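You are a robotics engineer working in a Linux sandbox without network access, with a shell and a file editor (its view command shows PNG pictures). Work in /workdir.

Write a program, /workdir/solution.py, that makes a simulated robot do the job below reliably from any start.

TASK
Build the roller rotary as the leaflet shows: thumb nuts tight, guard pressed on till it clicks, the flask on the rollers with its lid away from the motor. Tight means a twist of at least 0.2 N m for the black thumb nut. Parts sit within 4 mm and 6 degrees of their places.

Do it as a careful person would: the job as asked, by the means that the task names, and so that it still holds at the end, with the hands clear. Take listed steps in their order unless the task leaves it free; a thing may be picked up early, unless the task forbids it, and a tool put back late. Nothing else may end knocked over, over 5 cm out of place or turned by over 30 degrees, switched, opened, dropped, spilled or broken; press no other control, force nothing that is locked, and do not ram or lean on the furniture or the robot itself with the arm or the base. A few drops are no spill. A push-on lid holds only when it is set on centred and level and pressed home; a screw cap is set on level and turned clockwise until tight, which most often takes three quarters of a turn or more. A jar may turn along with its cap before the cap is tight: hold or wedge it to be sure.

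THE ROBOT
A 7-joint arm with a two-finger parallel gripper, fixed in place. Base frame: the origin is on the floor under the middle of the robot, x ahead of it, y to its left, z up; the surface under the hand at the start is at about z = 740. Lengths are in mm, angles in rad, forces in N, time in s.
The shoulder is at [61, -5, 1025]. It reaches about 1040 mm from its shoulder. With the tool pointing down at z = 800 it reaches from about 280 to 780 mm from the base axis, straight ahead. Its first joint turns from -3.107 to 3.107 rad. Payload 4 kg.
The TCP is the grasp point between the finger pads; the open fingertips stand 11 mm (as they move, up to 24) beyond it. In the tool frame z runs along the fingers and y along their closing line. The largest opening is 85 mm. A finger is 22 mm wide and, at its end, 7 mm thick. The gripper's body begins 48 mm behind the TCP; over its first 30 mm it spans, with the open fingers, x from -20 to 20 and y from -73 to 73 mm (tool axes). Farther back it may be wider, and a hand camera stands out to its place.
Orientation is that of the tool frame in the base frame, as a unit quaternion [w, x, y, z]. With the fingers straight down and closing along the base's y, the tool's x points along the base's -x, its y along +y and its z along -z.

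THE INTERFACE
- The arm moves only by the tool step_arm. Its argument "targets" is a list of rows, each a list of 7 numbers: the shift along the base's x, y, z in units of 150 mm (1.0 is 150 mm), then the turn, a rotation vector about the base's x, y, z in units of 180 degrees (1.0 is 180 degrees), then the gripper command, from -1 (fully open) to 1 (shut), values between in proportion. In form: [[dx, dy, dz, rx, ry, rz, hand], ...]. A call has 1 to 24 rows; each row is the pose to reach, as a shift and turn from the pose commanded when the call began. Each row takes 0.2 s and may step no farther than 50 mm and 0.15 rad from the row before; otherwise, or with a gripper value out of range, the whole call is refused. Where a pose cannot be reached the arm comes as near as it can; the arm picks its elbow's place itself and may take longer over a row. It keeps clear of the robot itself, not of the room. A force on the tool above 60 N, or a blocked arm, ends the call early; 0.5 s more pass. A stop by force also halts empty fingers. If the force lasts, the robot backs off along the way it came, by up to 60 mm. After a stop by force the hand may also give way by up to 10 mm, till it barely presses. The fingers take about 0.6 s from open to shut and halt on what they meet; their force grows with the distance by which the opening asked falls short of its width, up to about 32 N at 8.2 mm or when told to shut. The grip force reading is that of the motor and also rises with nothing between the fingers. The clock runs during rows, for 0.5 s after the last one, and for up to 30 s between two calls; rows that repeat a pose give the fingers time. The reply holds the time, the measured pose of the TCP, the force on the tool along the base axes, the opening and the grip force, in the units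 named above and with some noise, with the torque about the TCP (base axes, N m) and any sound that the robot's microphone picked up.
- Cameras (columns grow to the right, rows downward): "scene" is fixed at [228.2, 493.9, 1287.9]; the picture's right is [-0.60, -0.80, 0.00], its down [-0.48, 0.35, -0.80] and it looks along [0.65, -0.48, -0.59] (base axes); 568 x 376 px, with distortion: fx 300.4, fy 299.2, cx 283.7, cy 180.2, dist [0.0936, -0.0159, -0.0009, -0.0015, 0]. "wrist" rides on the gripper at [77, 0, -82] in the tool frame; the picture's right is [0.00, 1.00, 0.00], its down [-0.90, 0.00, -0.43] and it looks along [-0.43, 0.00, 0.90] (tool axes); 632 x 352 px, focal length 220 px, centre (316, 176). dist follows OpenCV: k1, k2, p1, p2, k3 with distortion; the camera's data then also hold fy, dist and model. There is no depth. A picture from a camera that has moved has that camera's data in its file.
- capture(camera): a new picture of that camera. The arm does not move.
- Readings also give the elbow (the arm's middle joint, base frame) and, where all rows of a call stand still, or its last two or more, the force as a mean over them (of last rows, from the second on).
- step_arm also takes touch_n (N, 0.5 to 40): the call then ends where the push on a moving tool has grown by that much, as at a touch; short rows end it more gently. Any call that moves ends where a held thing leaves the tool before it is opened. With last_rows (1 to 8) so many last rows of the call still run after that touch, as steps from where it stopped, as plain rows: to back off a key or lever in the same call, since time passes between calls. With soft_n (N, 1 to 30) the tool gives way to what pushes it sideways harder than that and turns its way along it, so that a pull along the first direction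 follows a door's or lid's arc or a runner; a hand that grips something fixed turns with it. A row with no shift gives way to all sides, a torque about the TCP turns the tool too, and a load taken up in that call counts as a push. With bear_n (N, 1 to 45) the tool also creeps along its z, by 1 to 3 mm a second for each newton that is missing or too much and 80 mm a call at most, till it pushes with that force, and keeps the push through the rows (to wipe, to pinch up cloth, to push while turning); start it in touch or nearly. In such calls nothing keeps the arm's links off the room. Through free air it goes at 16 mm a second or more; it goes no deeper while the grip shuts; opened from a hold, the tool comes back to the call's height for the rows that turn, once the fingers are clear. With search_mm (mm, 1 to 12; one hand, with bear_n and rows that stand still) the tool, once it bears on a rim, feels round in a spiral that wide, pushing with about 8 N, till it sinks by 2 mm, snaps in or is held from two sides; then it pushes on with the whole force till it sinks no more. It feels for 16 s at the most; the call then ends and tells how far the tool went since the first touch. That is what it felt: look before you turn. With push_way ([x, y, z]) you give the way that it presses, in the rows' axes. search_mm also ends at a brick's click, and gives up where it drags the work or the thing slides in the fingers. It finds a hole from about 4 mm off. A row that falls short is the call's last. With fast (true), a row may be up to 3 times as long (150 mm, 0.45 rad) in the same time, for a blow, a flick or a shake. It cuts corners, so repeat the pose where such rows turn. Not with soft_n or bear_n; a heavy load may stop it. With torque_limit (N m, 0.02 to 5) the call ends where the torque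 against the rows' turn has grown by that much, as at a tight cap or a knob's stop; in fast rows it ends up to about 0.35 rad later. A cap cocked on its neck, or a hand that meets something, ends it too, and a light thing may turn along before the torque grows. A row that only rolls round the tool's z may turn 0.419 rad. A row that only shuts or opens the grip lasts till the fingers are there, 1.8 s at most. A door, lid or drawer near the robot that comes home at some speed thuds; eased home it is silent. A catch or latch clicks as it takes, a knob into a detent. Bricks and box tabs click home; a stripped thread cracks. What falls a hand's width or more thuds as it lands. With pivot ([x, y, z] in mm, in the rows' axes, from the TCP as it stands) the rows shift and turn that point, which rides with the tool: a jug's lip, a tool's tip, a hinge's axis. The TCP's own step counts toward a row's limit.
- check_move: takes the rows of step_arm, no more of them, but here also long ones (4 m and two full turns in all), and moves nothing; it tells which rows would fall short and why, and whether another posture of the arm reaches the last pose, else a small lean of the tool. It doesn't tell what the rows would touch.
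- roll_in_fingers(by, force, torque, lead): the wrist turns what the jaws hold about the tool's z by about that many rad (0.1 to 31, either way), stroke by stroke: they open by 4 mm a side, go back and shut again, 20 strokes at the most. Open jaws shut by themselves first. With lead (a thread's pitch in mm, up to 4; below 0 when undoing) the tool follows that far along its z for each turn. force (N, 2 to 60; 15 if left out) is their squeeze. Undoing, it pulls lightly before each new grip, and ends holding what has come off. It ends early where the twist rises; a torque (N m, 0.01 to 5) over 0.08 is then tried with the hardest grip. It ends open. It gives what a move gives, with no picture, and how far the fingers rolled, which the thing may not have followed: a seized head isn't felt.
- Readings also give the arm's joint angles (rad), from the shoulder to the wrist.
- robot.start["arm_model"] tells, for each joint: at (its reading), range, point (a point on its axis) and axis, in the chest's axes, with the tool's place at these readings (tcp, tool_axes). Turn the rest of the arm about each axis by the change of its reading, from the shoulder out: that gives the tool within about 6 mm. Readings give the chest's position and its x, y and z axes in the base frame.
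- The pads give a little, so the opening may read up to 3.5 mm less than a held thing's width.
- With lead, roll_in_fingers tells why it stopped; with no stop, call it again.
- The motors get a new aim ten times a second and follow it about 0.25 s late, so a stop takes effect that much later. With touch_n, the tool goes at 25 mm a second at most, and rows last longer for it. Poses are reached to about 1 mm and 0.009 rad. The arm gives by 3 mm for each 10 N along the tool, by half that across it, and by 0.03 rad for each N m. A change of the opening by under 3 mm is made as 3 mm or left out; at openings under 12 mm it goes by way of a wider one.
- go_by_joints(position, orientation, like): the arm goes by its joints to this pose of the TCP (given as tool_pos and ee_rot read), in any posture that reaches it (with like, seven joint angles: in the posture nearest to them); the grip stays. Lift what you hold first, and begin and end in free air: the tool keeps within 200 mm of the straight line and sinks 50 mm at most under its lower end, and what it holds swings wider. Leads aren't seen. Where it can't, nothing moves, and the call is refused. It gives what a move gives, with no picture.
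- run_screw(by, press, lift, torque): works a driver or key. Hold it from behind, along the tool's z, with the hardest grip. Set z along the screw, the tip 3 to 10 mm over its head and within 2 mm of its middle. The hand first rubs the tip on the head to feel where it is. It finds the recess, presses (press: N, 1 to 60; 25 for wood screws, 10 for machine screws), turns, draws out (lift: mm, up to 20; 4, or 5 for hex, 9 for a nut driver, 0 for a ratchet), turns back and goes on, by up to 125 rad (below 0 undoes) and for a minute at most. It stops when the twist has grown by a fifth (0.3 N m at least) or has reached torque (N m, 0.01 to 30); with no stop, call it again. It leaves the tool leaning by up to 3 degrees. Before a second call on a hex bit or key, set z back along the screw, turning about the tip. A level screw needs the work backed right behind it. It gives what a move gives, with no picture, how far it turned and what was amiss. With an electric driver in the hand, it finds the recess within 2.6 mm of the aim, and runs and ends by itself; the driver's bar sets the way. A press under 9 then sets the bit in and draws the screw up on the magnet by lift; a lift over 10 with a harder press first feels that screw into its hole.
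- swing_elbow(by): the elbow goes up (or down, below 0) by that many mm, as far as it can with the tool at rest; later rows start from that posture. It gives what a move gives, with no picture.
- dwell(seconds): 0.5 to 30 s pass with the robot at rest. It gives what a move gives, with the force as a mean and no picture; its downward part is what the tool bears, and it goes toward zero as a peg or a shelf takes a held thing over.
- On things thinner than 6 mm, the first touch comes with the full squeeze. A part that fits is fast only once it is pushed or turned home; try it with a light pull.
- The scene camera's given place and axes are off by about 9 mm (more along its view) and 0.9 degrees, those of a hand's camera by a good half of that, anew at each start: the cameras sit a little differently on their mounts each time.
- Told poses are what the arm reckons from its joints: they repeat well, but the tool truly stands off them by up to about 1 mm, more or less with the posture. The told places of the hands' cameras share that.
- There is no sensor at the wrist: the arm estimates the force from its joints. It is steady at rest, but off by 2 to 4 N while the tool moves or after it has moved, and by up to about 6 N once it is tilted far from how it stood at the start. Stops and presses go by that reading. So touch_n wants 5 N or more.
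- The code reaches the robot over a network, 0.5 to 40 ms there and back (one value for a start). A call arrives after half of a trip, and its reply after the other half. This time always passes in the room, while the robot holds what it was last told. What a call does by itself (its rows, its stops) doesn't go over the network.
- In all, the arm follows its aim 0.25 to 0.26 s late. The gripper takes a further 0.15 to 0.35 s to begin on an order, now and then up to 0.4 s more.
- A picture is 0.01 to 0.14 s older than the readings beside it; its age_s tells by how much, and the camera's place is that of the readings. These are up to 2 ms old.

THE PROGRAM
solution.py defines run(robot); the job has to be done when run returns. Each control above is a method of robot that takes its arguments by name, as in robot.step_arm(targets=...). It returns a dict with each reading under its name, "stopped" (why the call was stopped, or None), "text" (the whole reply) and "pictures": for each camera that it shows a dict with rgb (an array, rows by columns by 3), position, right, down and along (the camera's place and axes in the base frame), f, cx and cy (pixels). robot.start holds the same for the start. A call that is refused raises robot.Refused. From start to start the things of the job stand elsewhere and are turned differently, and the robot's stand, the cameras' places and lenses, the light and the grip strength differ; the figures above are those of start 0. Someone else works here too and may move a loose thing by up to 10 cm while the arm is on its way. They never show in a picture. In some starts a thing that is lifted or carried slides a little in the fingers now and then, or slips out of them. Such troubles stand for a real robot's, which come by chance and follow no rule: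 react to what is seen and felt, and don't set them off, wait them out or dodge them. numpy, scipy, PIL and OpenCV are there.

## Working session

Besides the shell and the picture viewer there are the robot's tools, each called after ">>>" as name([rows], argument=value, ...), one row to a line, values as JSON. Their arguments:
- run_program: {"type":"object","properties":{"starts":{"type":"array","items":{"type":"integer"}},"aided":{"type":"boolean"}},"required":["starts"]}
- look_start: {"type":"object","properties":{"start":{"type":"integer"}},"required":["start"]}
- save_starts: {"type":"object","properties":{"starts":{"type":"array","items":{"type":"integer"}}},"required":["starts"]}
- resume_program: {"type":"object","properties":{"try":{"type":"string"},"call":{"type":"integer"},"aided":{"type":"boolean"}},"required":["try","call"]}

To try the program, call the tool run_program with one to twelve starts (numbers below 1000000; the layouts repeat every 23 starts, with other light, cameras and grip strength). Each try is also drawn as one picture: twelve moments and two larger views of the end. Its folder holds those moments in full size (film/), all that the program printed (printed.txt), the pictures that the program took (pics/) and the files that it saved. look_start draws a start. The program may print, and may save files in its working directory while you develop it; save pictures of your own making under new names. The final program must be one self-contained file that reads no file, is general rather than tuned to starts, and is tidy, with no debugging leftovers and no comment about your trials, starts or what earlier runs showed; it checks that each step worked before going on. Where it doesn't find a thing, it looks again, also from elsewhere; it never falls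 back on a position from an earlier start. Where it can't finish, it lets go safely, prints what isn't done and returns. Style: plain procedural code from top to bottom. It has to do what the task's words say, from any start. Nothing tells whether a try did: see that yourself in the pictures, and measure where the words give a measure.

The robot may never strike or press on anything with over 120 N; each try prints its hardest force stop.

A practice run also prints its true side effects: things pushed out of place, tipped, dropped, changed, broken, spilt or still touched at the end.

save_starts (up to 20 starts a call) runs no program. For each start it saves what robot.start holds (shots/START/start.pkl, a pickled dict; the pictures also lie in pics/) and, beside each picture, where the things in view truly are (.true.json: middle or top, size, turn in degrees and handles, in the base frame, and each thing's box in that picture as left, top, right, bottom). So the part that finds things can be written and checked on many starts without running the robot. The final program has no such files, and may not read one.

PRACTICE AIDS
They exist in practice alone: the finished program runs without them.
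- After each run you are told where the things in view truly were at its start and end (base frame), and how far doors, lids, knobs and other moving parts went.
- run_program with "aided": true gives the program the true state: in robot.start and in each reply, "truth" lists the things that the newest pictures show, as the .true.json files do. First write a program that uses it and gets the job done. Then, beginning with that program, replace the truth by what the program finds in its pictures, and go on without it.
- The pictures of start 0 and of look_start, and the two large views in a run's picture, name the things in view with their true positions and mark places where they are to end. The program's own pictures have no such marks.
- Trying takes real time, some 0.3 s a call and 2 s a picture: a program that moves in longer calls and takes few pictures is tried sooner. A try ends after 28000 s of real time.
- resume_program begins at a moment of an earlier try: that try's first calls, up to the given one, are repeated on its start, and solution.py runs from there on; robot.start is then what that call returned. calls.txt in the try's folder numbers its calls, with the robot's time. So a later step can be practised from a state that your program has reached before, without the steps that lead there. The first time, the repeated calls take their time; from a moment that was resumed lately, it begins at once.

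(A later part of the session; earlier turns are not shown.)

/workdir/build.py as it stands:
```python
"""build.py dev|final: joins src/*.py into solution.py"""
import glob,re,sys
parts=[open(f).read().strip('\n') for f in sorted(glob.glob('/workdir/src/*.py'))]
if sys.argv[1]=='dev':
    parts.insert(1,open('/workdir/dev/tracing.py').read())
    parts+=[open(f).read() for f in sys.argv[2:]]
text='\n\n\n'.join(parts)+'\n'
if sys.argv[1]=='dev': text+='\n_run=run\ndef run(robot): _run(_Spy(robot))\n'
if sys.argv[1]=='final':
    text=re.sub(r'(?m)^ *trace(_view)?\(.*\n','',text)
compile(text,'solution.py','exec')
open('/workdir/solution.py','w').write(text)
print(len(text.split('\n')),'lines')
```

```bash
cd /workdir && cat src/h_handle.py src/i_job.py
```

```text
# ---------------------------------------------------------------- taking and putting

FIRST_TWIST = 2.4  # rad that a nut is turned before the fingers first open


def follow(part, view, shift):
    """Bring a part's pose up to date from one close picture."""
    reaches = (8, 5, 3, 2, 2) if shift > 1 else (5, 3, 2)
    at, likeness = refine(part.kind, part.at, [view], play(part.kind, shift), reaches, part, by_colour=False)
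    trace("follow", part.kind, (at - part.at)[:3, 3], turn_between(part.at, at) / DEG, likeness)
    if likeness < 0.38:
        raise Trouble(f"the {part.kind} is not where it was")
    change, part.at = at @ inverse(part.at), at
    return change


def pick(part, take):
    """Take a part and lift it clear. It is looked at from above and once more from between the fingers."""
    if abs(opening() - take.opening) > 3:
        set_opening(take.opening)
    above = take.tool @ pose(-75 * Z)
    view = look_from(shifted(above, Z * max(0, CARRY_HEIGHT - lowest(hand_shape(opening()), above))))
    point = apply(take.tool, Z * fingertip(take.width))
    change = follow(part, view, 2)
    tool = drawn_in(pose(apply(change, point), Z * heading(change)) @ pose(-point) @ take.tool, 1.5)
    ready = drawn_in(tool @ pose(-45 * Z))
    if not (slide(ready) and slide(tool, 15, touch_n=10)) and distance(now.tool, tool) > 2.5:
        raise Trouble(f"the hand met something on its way to the {part.kind}")
    follow(part, look(), 1)
    set_opening(0)
    if not take.width - 4.5 < now.reply["gripper_width"] < take.width + 3:
        set_opening(take.opening)
        raise Trouble(f"the grasp missed the {part.kind}")
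    now.held, now.hold = part, between_pads(inverse(now.tool) @ part.at, part.kind, take.grasp)
    now.width = now.reply["gripper_width"]
    lift()


def lift():
    """Raise the held part straight up till it is clear of the loose parts, and of the rotary where it is over that."""
    part, body, at = now.held, SHAPES[now.held.kind], now.tool @ now.hold
    built = np.vstack([apply(t.at, SHAPES[t.kind].cloud) for t in now.things if t.done])
    under = built[np.linalg.norm(built[:, :2] - at[:2, 3], axis=1) < body.radius]
    rise = max(CARRY_HEIGHT, under[:, 2].max(initial=0) + 8) - min(lowest(body, at), lowest(hand_shape(opening()), now.tool))
    if not send([drawn_in(shifted(now.aim, Z * h)) for h in (4, 12, *np.linspace(25, max(rise, 30), 4))]):
        raise Trouble(f"the {part.kind} did not come up ({now.reply['stopped']})")


def between_pads(hold, kind, grasp):
    """A part's pose in the hand once the pads have centred and squared it: the planned one, shifted and pitched."""
    planned, point = inverse(grasps(kind).tools[grasp]), grasps(kind).points[grasp]
    hold = nearest_alike(kind, hold, planned)
    square = pose(turn=Y * turn_between(planned, hold)[1]) @ planned
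    return shifted(square, (apply(hold, point) - apply(square, point)) * (1, 0, 1))


def nearest_alike(kind, at, other):
    """Of the poses that look the same as this one, the one that is turned least from another."""
    best = max((at @ turn for turn in ALIKE[kind]), key=lambda p: np.trace(p[:3, :3].T @ other[:3, :3]))
    if kind in AXES:
        return best @ pose(turn=AXES[kind] * (turn_between(best, other) @ best[:3, :3] @ AXES[kind]))
    return best


def still_held():
    return now.held is not None and now.reply["gripper_width"] > now.width / 2


def check_hold(view):
    """Measure how the held part sits in the fingers; it may have slid or swung in them."""
    part, body = now.held, SHAPES[now.held.kind]
    if not still_held():
        raise Trouble(f"the {part.kind} slipped out of the fingers")
    to_camera, pinch = inverse(now.mount @ now.lens), pose(Z * (fingertip(opening()) - 8))
    dim = part.kind == "nut"  # black between black fingers: its tilt and depth hardly show
    spread = [2, 0.5, 0.5, 0.004, 0.004, 0.004] if dim else [3, 0.7, 3, 0.006, 0.06, 0.006]

    def measure(shift, depth, pitch):
        def hold(x):
            return pinch @ pose(x[:3] + (shift, 0, depth), x[3:] + Y * pitch * DEG) @ inverse(pinch) @ now.hold

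        x, met = fit(lambda x: [(view, body, to_camera @ hold(x), ())], spread, (8, 5, 3, 2, 2))
        return met, hold(x)

    met, hold = measure(0, 0, 0)
    if met < (0.55 if dim else 0.75):
        starts = itertools.product((0, -6, 6), (0, 3, 6), (0,) if dim else (0, -8, 8, -18, 18))
        best = max((measure(*start) for start in starts), key=lambda m: m[0])
        met, hold = best if best[0] > met + 0.06 else (met, hold)
    if met < 0.5:
        raise Trouble(f"the {part.kind} does not sit in the fingers as it should")
    trace("held", met, (hold - now.hold)[:3, 3], turn_between(now.hold, hold) / DEG)
    now.hold, part.at = hold, view.told @ inverse(now.mount) @ hold


def tool_for(at, near):
    """The tool's pose that puts the held part there, turned as little as may be from a given one."""
    return nearest_alike(now.held.kind, at, near @ now.hold) @ inverse(now.hold)


def let_go(width):
    """Open the fingers and draw them back."""
    if now.held:
        now.held.at, now.held = now.tool @ now.hold, None
    set_opening(width)
    send([drawn_in(now.aim @ pose(-Z * back)) for back in (4, 10, 20, 40, 60)])


def lay_down(part, put):
    """Put the held part down on the table."""
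    travel(drawn_in(shifted(put.tool, Z * (CARRY_HEIGHT - TABLE))))
    check_hold(look())
    tool = tool_for(put.tool @ inverse(grasps(part.kind).tools[put.grasp]), put.tool)
    tool = shifted(tool, Z * (TABLE - lowest(SHAPES[part.kind], tool @ now.hold)))
    if not slide(shifted(tool, 45 * Z)):
        raise Trouble(f"the {part.kind} was not laid down ({now.reply['stopped']})")
    slide(shifted(tool, -2 * Z), 10, touch_n=6)
    if now.tool[2, 3] > tool[2, 3] + 5 or not still_held():
        raise Trouble(f"the {part.kind} was not laid down ({now.reply['stopped']})")
    let_go(put.opening)


def insert(part, seat, put):
    """Lower the held part into its seat. Where it catches on something, look again and try a little to one side."""
    travel(drawn_in(shifted(put.tool, Z * (seat.rise + 8))))
    for aside in ((0, 0), (0.8, 0), (-1.5, 0), (2.2, 0), (0, 1.5), (0, -1.5)):
        view = look()
        check_hold(view)
        check_base(view)
        tool = tool_for(seat_pose(seat, seat.drop), put.tool) @ pose((*aside, 0))
        if not in_reach(shifted(tool, Z * seat.rise), -1):
            raise Trouble(f"the {part.kind} can't be brought to its seat as it is held")
        if not slide(shifted(tool, Z * seat.rise), 6):
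            raise Trouble(f"the arm was stopped over the seat ({now.reply['stopped']})")
        slide(shifted(tool, -Z * seat.push), 10, touch_n=12)
        short = now.tool[2, 3] - tool[2, 3]
        trace("insert", part.kind, aside, "short", short, (now.tool - tool)[:2, 3], truly(part.kind, seat.place))
        if not still_held():
            raise Trouble(f"the {part.kind} slipped out of the fingers")
        if short < seat.slack and (part.kind != "nut" or short > -seat.slack and catch_thread()):
            return
        slide(drawn_in(shifted(tool, Z * (seat.rise + 8))))
    raise Trouble(f"the {part.kind} does not go into its seat")


def catch_thread():
    """Press the held nut on the stud's tip and turn it on. Tells whether it then withstands a light pull."""
    pressed = shifted(now.tool @ now.hold, -3 * Z)
    turning = [pressed @ pose(turn=-Z * angle) @ inverse(now.hold) for angle in np.linspace(0, FIRST_TWIST, 7)]
    send(turning)
    level = now.tool[2, 3]
    slide(shifted(now.aim, Z * (level + 2.5 - now.aim[2, 3])))
    trace("pull", now.tool[2, 3] - level, readings())
    if now.tool[2, 3] < level + 1.5 and still_held():
        slide(shifted(now.aim, -2.5 * Z))
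        return True
    send([shifted(tool, 6 * Z) for tool in turning[::-1]])
    return False


def drag(part):
    """Press the shut fingers lightly on a part and drag it toward free room."""
    tool, way = drag_way(part)
    set_opening(0)
    travel(shifted(tool, 25 * Z))
    if not slide(shifted(tool, -6 * Z), 4, touch_n=6):
        slide(shifted(now.aim, -3.5 * Z))
        trace("drag", (now.tool - tool)[:3, 3], way, readings())
        slide(shifted(now.aim, way), 5)
        part.at = shifted(part.at, way)


def bring(part, seat):
    """Bring a part into its seat, by way of the table where the grasp has to change. The fingers stay shut on it."""
    for _ in range(6):
        plan = route(part, seat)
        if plan is None:
            drag(part)
            raise Trouble(f"the {part.kind} lay where it could not be grasped")
        take, put, stage = plan
        trace("route", part.kind, part.at[:3, 3], "stage" if stage else "direct", [np.r_[spin_and_lean(t.tool)][:3] / DEG for t in (take, put)], take.opening, put.opening)
        pick(part, take)
        if not stage:
            insert(part, seat, put)
            return put
        lay_down(part, put)
    raise Trouble(f"the {part.kind} could not be brought into a good grasp")


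def free_hand():
    """Get the hand empty and clear of everything, after a trouble."""
    if still_held():
        lift()
        put_aside(now.held)
    else:
        if now.held:
            at = now.tool @ now.hold
            now.held.at, now.held = shifted(at, Z * (TABLE - lowest(SHAPES[now.held.kind], at))), None
        send([drawn_in(now.aim @ pose(-Z * back)) for back in (8, 20, 40, 70)])
    set_opening(85)


def put_aside(part):
    """Lay the held part on a free patch of the table in whichever way it is nearest to lying, going down by touch."""
    spots, at = free_spots(obstacles(part), SHAPES[part.kind].radius), now.tool @ now.hold
    ups = [turn[:3, :3] @ up for up, _ in LYING[part.kind] for turn in ALIKE[part.kind]]
    up = at[:3, :3] @ max(ups, key=lambda u: at[2, :3] @ u)
    spin, lean = spin_and_lean(pose(turn=unit(np.cross(up, Z)) * np.arccos(min(1, up[2]))) @ now.tool)
    lean = unit(lean) * min(np.linalg.norm(lean), 50 * DEG)
    tools = np.array([pose((*spot, TABLE + 60)) @ turn @ upright((0, 0, 0), spin, lean * share)
                      for spot in spots for share in (1, 0.5) for turn in turns_about(Z, 12)])
    tool = tools[(strain(tools, 56) + np.repeat([0, 3, 1, 4], 12)).argmin()]
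    tool = shifted(tool, Z * (TABLE - lowest(SHAPES[part.kind], tool @ now.hold)))
    travel(shifted(tool, Z * (CARRY_HEIGHT - TABLE)))
    slide(shifted(tool, -10 * Z), 10, touch_n=6)
    let_go(min(85, now.width + 20))
# ---------------------------------------------------------------- the job

NUT_TORQUES = 0.4, 0.3  # N m, well over what counts as tight; the second is for fingers that slip at the first
NUT_PITCH = 1.25  # mm a turn
MOST_PRESS = 52  # N on the guard
TRIES = 10  # for one step


def step(what, kind, place, rise, most_lean=16, drop=0.0, push=2.0, slack=4.0, finish=None):
    """One step of the leaflet: where on the base a part belongs, how it is brought there, and what is then done to it.

    It comes straight down over rise, with the tool leaning by most_lean at most, to drop over its place. The hand aims
    deeper than that by push; if it stops higher by more than slack, the part has caught on something.
    """
    return SimpleNamespace(what=what, kind=kind, place=place, rise=rise, most_lean=most_lean, drop=drop, push=push,
                           slack=slack, finish=finish, part=None)


def steps():
    """The leaflet's steps in their order."""
    across = Z * 90 * DEG
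    return [
        step("the motor in its pocket", "motor", pose((POCKET_X, 0, PLATE_TOP + 21)), 16),
        *(step("a bearing block on its studs", "block", pose((x, 0, PLATE_TOP), across), 74) for x in STUD_XS),
        *(step("a roller in its notches", "roller", pose((24.7, side * ROLLER_Y, ROLLER_Z)), 22) for side in BOTH),
        *(step("a keeper bar on its studs", "bar", pose((x, 0, 67), across), 21, drop=3, push=0) for x in STUD_XS),
        *(step("a thumb nut tight", "nut", pose((x, side * STUD_Y, 72)), 8, 4.5, drop=8, push=6, slack=3.5, finish=tighten)
          for x in STUD_XS for side in BOTH),
        step("the guard clicked on", "guard", pose((CLIP_X, 0, PLATE_TOP)), 76, 10, drop=3, slack=2, finish=press_home),
        step("the flask on the rollers", "flask", pose((34.8, 0, ROLLER_Z + 32.7)), 20, 45),
    ]


def is_seated(part, seat, views, leeway=1.0):
    """Whether the pictures show a part in its seat; those from afar need more leeway."""
    goal, middle = now.base.at @ seat.place, SHAPES[part.kind].corners.mean(0)
    at, likeness = refine(part.kind, goal, views, [2, 2, 2, 0.03, 0.03, 0.03], (6, 4, 3, 2, 2), part)
    off, turned = np.linalg.norm(apply(at, middle) - apply(goal, middle)), np.linalg.norm(turn_between(goal, at))
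    trace("seated", part.kind, apply(inverse(goal) @ at, middle) - middle, turned / DEG, likeness, truly(part.kind, seat.place))
    return likeness > 0.42 / leeway ** 2 and off < 3.8 * leeway and turned < 4.5 * DEG * leeway


def mark_done(part, seat):
    part.at, part.done = now.base.at @ seat.place, True


def check_seated(part, seat):
    view = look()
    check_base(view)
    if not is_seated(part, seat, [view]):
        part.done = False
        raise Trouble(f"the {part.kind} is not seen in its seat")
    mark_done(part, seat)


def set_in(part, seat):
    """Put a part in its seat; a nut, on the first turn of its thread."""
    put = bring(part, seat)
    if part.kind == "nut":
        mark_done(part, seat)
        now.held, seat.turned = None, FIRST_TWIST
    else:
        let_go(put.opening)
        check_seated(part, seat)


def tighten(part, seat):
    """Run a nut down its stud till it has twice withstood the torque, centring the fingers on it anew for each round."""
    hold, withstood = inverse(pose(Z * (10 + fingertip(26))) @ DOWN), 0

    def height():
        return seat.drop - seat.turned * NUT_PITCH / (2 * np.pi)

    set_opening(38)
    for _ in range(9):
        tool = nearest_alike("nut", seat_pose(seat, max(height(), 0)), now.tool @ hold) @ inverse(hold)
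        if distance(now.tool, tool) > 20:
            travel(drawn_in(shifted(tool, 35 * Z)))
        trace("centre", (tool - now.tool)[:3, 3])
        slide(tool, 8)
        note(now.robot.roll_in_fingers(by=31, force=20, torque=NUT_TORQUES[height() < -3], lead=NUT_PITCH))
        seat.turned += now.reply["fingers rolled"]
        trace("roll", seat.turned, now.reply["strokes"], readings())
        stop = now.reply["stopped"] or ""
        if "nothing" in stop:
            part.done = False
            raise Trouble("the nut came off its stud")
        withstood += "torque asked for" in stop
        if withstood == 2:
            break
    else:
        raise Trouble("the nut did not come tight")
    let_go(46)
    view = look()
    check_base(view)
    if not is_seated(part, seat, [view]) and height() > 2:
        raise Trouble("the nut stuck before it was down")


def press_home(part, seat):
    """Press on the guard's roof with the shut fingers, a little harder each time, till it clicks."""
    if "snap" not in now.heard:
        set_opening(0)
        roof = now.base.at @ seat.place @ pose(Z * (66 + fingertip(0)))
        tools = [roof @ turn @ DOWN for turn in turns_about(Z, 4)]
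        tool = min(tools, key=lambda t: np.linalg.norm(turn_between(now.tool, t)))
        travel(shifted(tool, 25 * Z))
        slide(shifted(tool, -5 * Z), 3, touch_n=6)
        while "snap" not in now.heard and np.linalg.norm(now.reply["force"]) < MOST_PRESS:
            if now.aim[2, 3] < tool[2, 3] - 36 or not slide(shifted(now.aim, -2 * Z)):
                break
            trace("press", now.tool[2, 3] - tool[2, 3], readings())
        slide(shifted(tool, 50 * Z))
        set_opening(85)
        check_seated(part, seat)
    if "snap" not in now.heard:
        raise Trouble("the guard did not click")


def recover(part, seat):
    """After a trouble: free the hand and find out where the part now is."""
    free_hand()
    place = part.at[:3, 3]
    views = views_round(place)
    if part.kind != "nut" and not part.done and distance(part.at, now.base.at @ seat.place) < 80:
        if follow_base(views, 24, 6) and is_seated(part, seat, views):
            mark_done(part, seat)
    take_stock(views, window_round(place))


def do_step(seat):
    now.heard = ""
    for attempt in range(TRIES):
        try:
            if attempt and seat.part:
                recover(seat.part, seat)
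            if not (seat.part and seat.part.done):
                seat.part = loose_part(seat.kind)
                set_in(seat.part, seat)
            if seat.finish:
                seat.finish(seat.part, seat)
            return
        except (Trouble, now.robot.Refused) as trouble:
            trace("TROUBLE", trouble)
            print(f"Trouble with {seat.what}: {trouble}.")
    raise Trouble(f"{seat.what} was tried {TRIES} times")


def inspect(seats):
    """Look the rotary over from two sides. Gives the steps whose parts are not seen in their seats."""
    set_opening(85)
    views = views_round(now.base.at[:3, 3])
    follow_base(views, 110, 30)
    return [seat for seat in seats if not is_seated(seat.part, seat, views, 1.35)]


def give_up():
    """Let go safely: on a free patch of the table or, where the arm can't get there, on what lies below."""
    try:
        free_hand()
    except (Trouble, now.robot.Refused):
        slide(shifted(now.aim, Z * (TABLE - now.aim[2, 3])), 10, touch_n=6)
        let_go(85)


def begin(robot):
    now.robot, now.grip, now.held, now.heard = robot, -1.0, None, ""
    now.lens, now.calibrated, now.mounts, now.things = pose(), False, [], []
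    note(robot.start)


def run(robot):
    begin(robot)
    seats = steps()
    left = list(seats)
    try:
        survey()
        while left:
            do_step(left[0])
            left.pop(0)
        left = inspect(seats)
    except (Trouble, robot.Refused) as trouble:
        print(f"Stopped: {trouble}.")
        give_up()
    print(f"Not done: {'; '.join(seat.what for seat in left)}." if left else "The rotary is built.")
```

```bash
cd /workdir && python build.py dev && cat dev/rep.py && cat dev/tracing.py
```

```text
1663 lines
"""rep.py RUN: short report of each try of a batch"""
import glob,sys,re,pickle,numpy as np
N={'drive motor':'motor','bearing block':'block','keeper bar':'bar','blue roller':'roller','steel flask':'flask','black thumb nut':'nut','wheel guard':'guard','rotary base':'base'}
for d in sorted(glob.glob(f'/workdir/runs/{sys.argv[1]}_*')):
    L=open(d+'/log.txt').read().split('\n'); s=int(d.split('start')[1])
    print(f'== {s} (layout {s%23})',L[-2][:14],open(d+'/printed.txt').read().strip().split('\n')[-1][:100])
    for l in L:
        if 'TROUBLE' in l: print('   ',re.sub(r'; the commanded.*|stopped in ','',l)[:120])
        elif ' insert ' in l and '(0, 0)' not in l: print('   ',l[:110])
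        elif ' pull ' in l and float(l.split()[2])>0.5: print('   ',l[:40])
        elif ' base [' in l:
            x=[float(v) for v in re.findall(r'-?\d+\.\d*',l.split('base')[1])]
            if np.hypot(*x[:2])>2.2 or x[-1]<0.4: print('   ',l[:70])
        elif ' survey ' in l and not l.endswith('{}'): print('    missing',l[l.rindex('{'):])
    t=[l.split()[2] for l in L if ' roll ' in l and 'asked' in l]; print('    tight at',*t)
import pickle,time
np.set_printoptions(suppress=True,precision=2,linewidth=220)
_log=[None]; _t0=time.time(); _views=[]
def _f(a):
    if isinstance(a,(float,np.floating)): return f'{a:.2f}'
    return str(a)
def trace(*a):
    if _log[0] is None: _log[0]=open('log.txt','w',buffering=1)
    print(f"[{getattr(now,'reply',{}).get('t',0):.0f}|{time.time()-_t0:.0f}]",*map(_f,a),file=_log[0])
def readings():
    r=now.reply
    extra={k:v for k,v in r.items() if 'heard' in k and v}
    return f"F{np.round(r['force']).astype(int).tolist()} w{r['gripper_width']} j{np.round(r['joint angles'],1).tolist()} {r['stopped'] or ''} {extra or ''}"
def trace_view(v):
    _views.append(1); n=len(_views)
    trace('view',n,'call',_calls[0])
    pickle.dump(dict(jpg=cv2.imencode('.png',v.rgb)[1],told=v.told,f=v.f,centre=v.centre,opening=v.opening,lens=now.lens,calibrated=now.calibrated,tool=now.tool,truth=_T.get('last'),
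        things=[(t.kind,t.at,t.done,t is now.held) for t in now.things],hold=getattr(now,'hold',None)),open(f'v{n:03d}.pkl','wb'))

_N={'drive motor':'motor','bearing block':'block','keeper bar':'bar','blue roller':'roller','steel flask':'flask','black thumb nut':'nut','wheel guard':'guard','rotary base':'base'}
_T={}
def truly(kind,place):
    tr=_T.get('last') or []
    b=[x for x in tr if _N.get(x['name'])=='base']; c=[x for x in tr if _N.get(x['name'])==kind]
    if not b or not c: return ''
    B=pose((*b[0]['centre'][:2],740),Z*b[0]['yaw']*DEG); mid=apply(place,(SHAPES[kind].corners.min(0)+SHAPES[kind].corners.max(0))/2)
    return 'TRUE',min((apply(inverse(B),x['centre'])-mid for x in c),key=np.linalg.norm).round(1).tolist()

_calls=[0]
class _Spy:
    def __init__(s,r): s._r=r; s.start=r.start; s.Refused=r.Refused
    def __getattr__(s,k):
        def f(**a):
            r=getattr(s._r,k)(**a); _calls[0]+=1
            if k=='capture': _T['last']=r.get('truth')
            if r.get('heard'): trace('HEARD',r['heard'])
            return r
        return f
```

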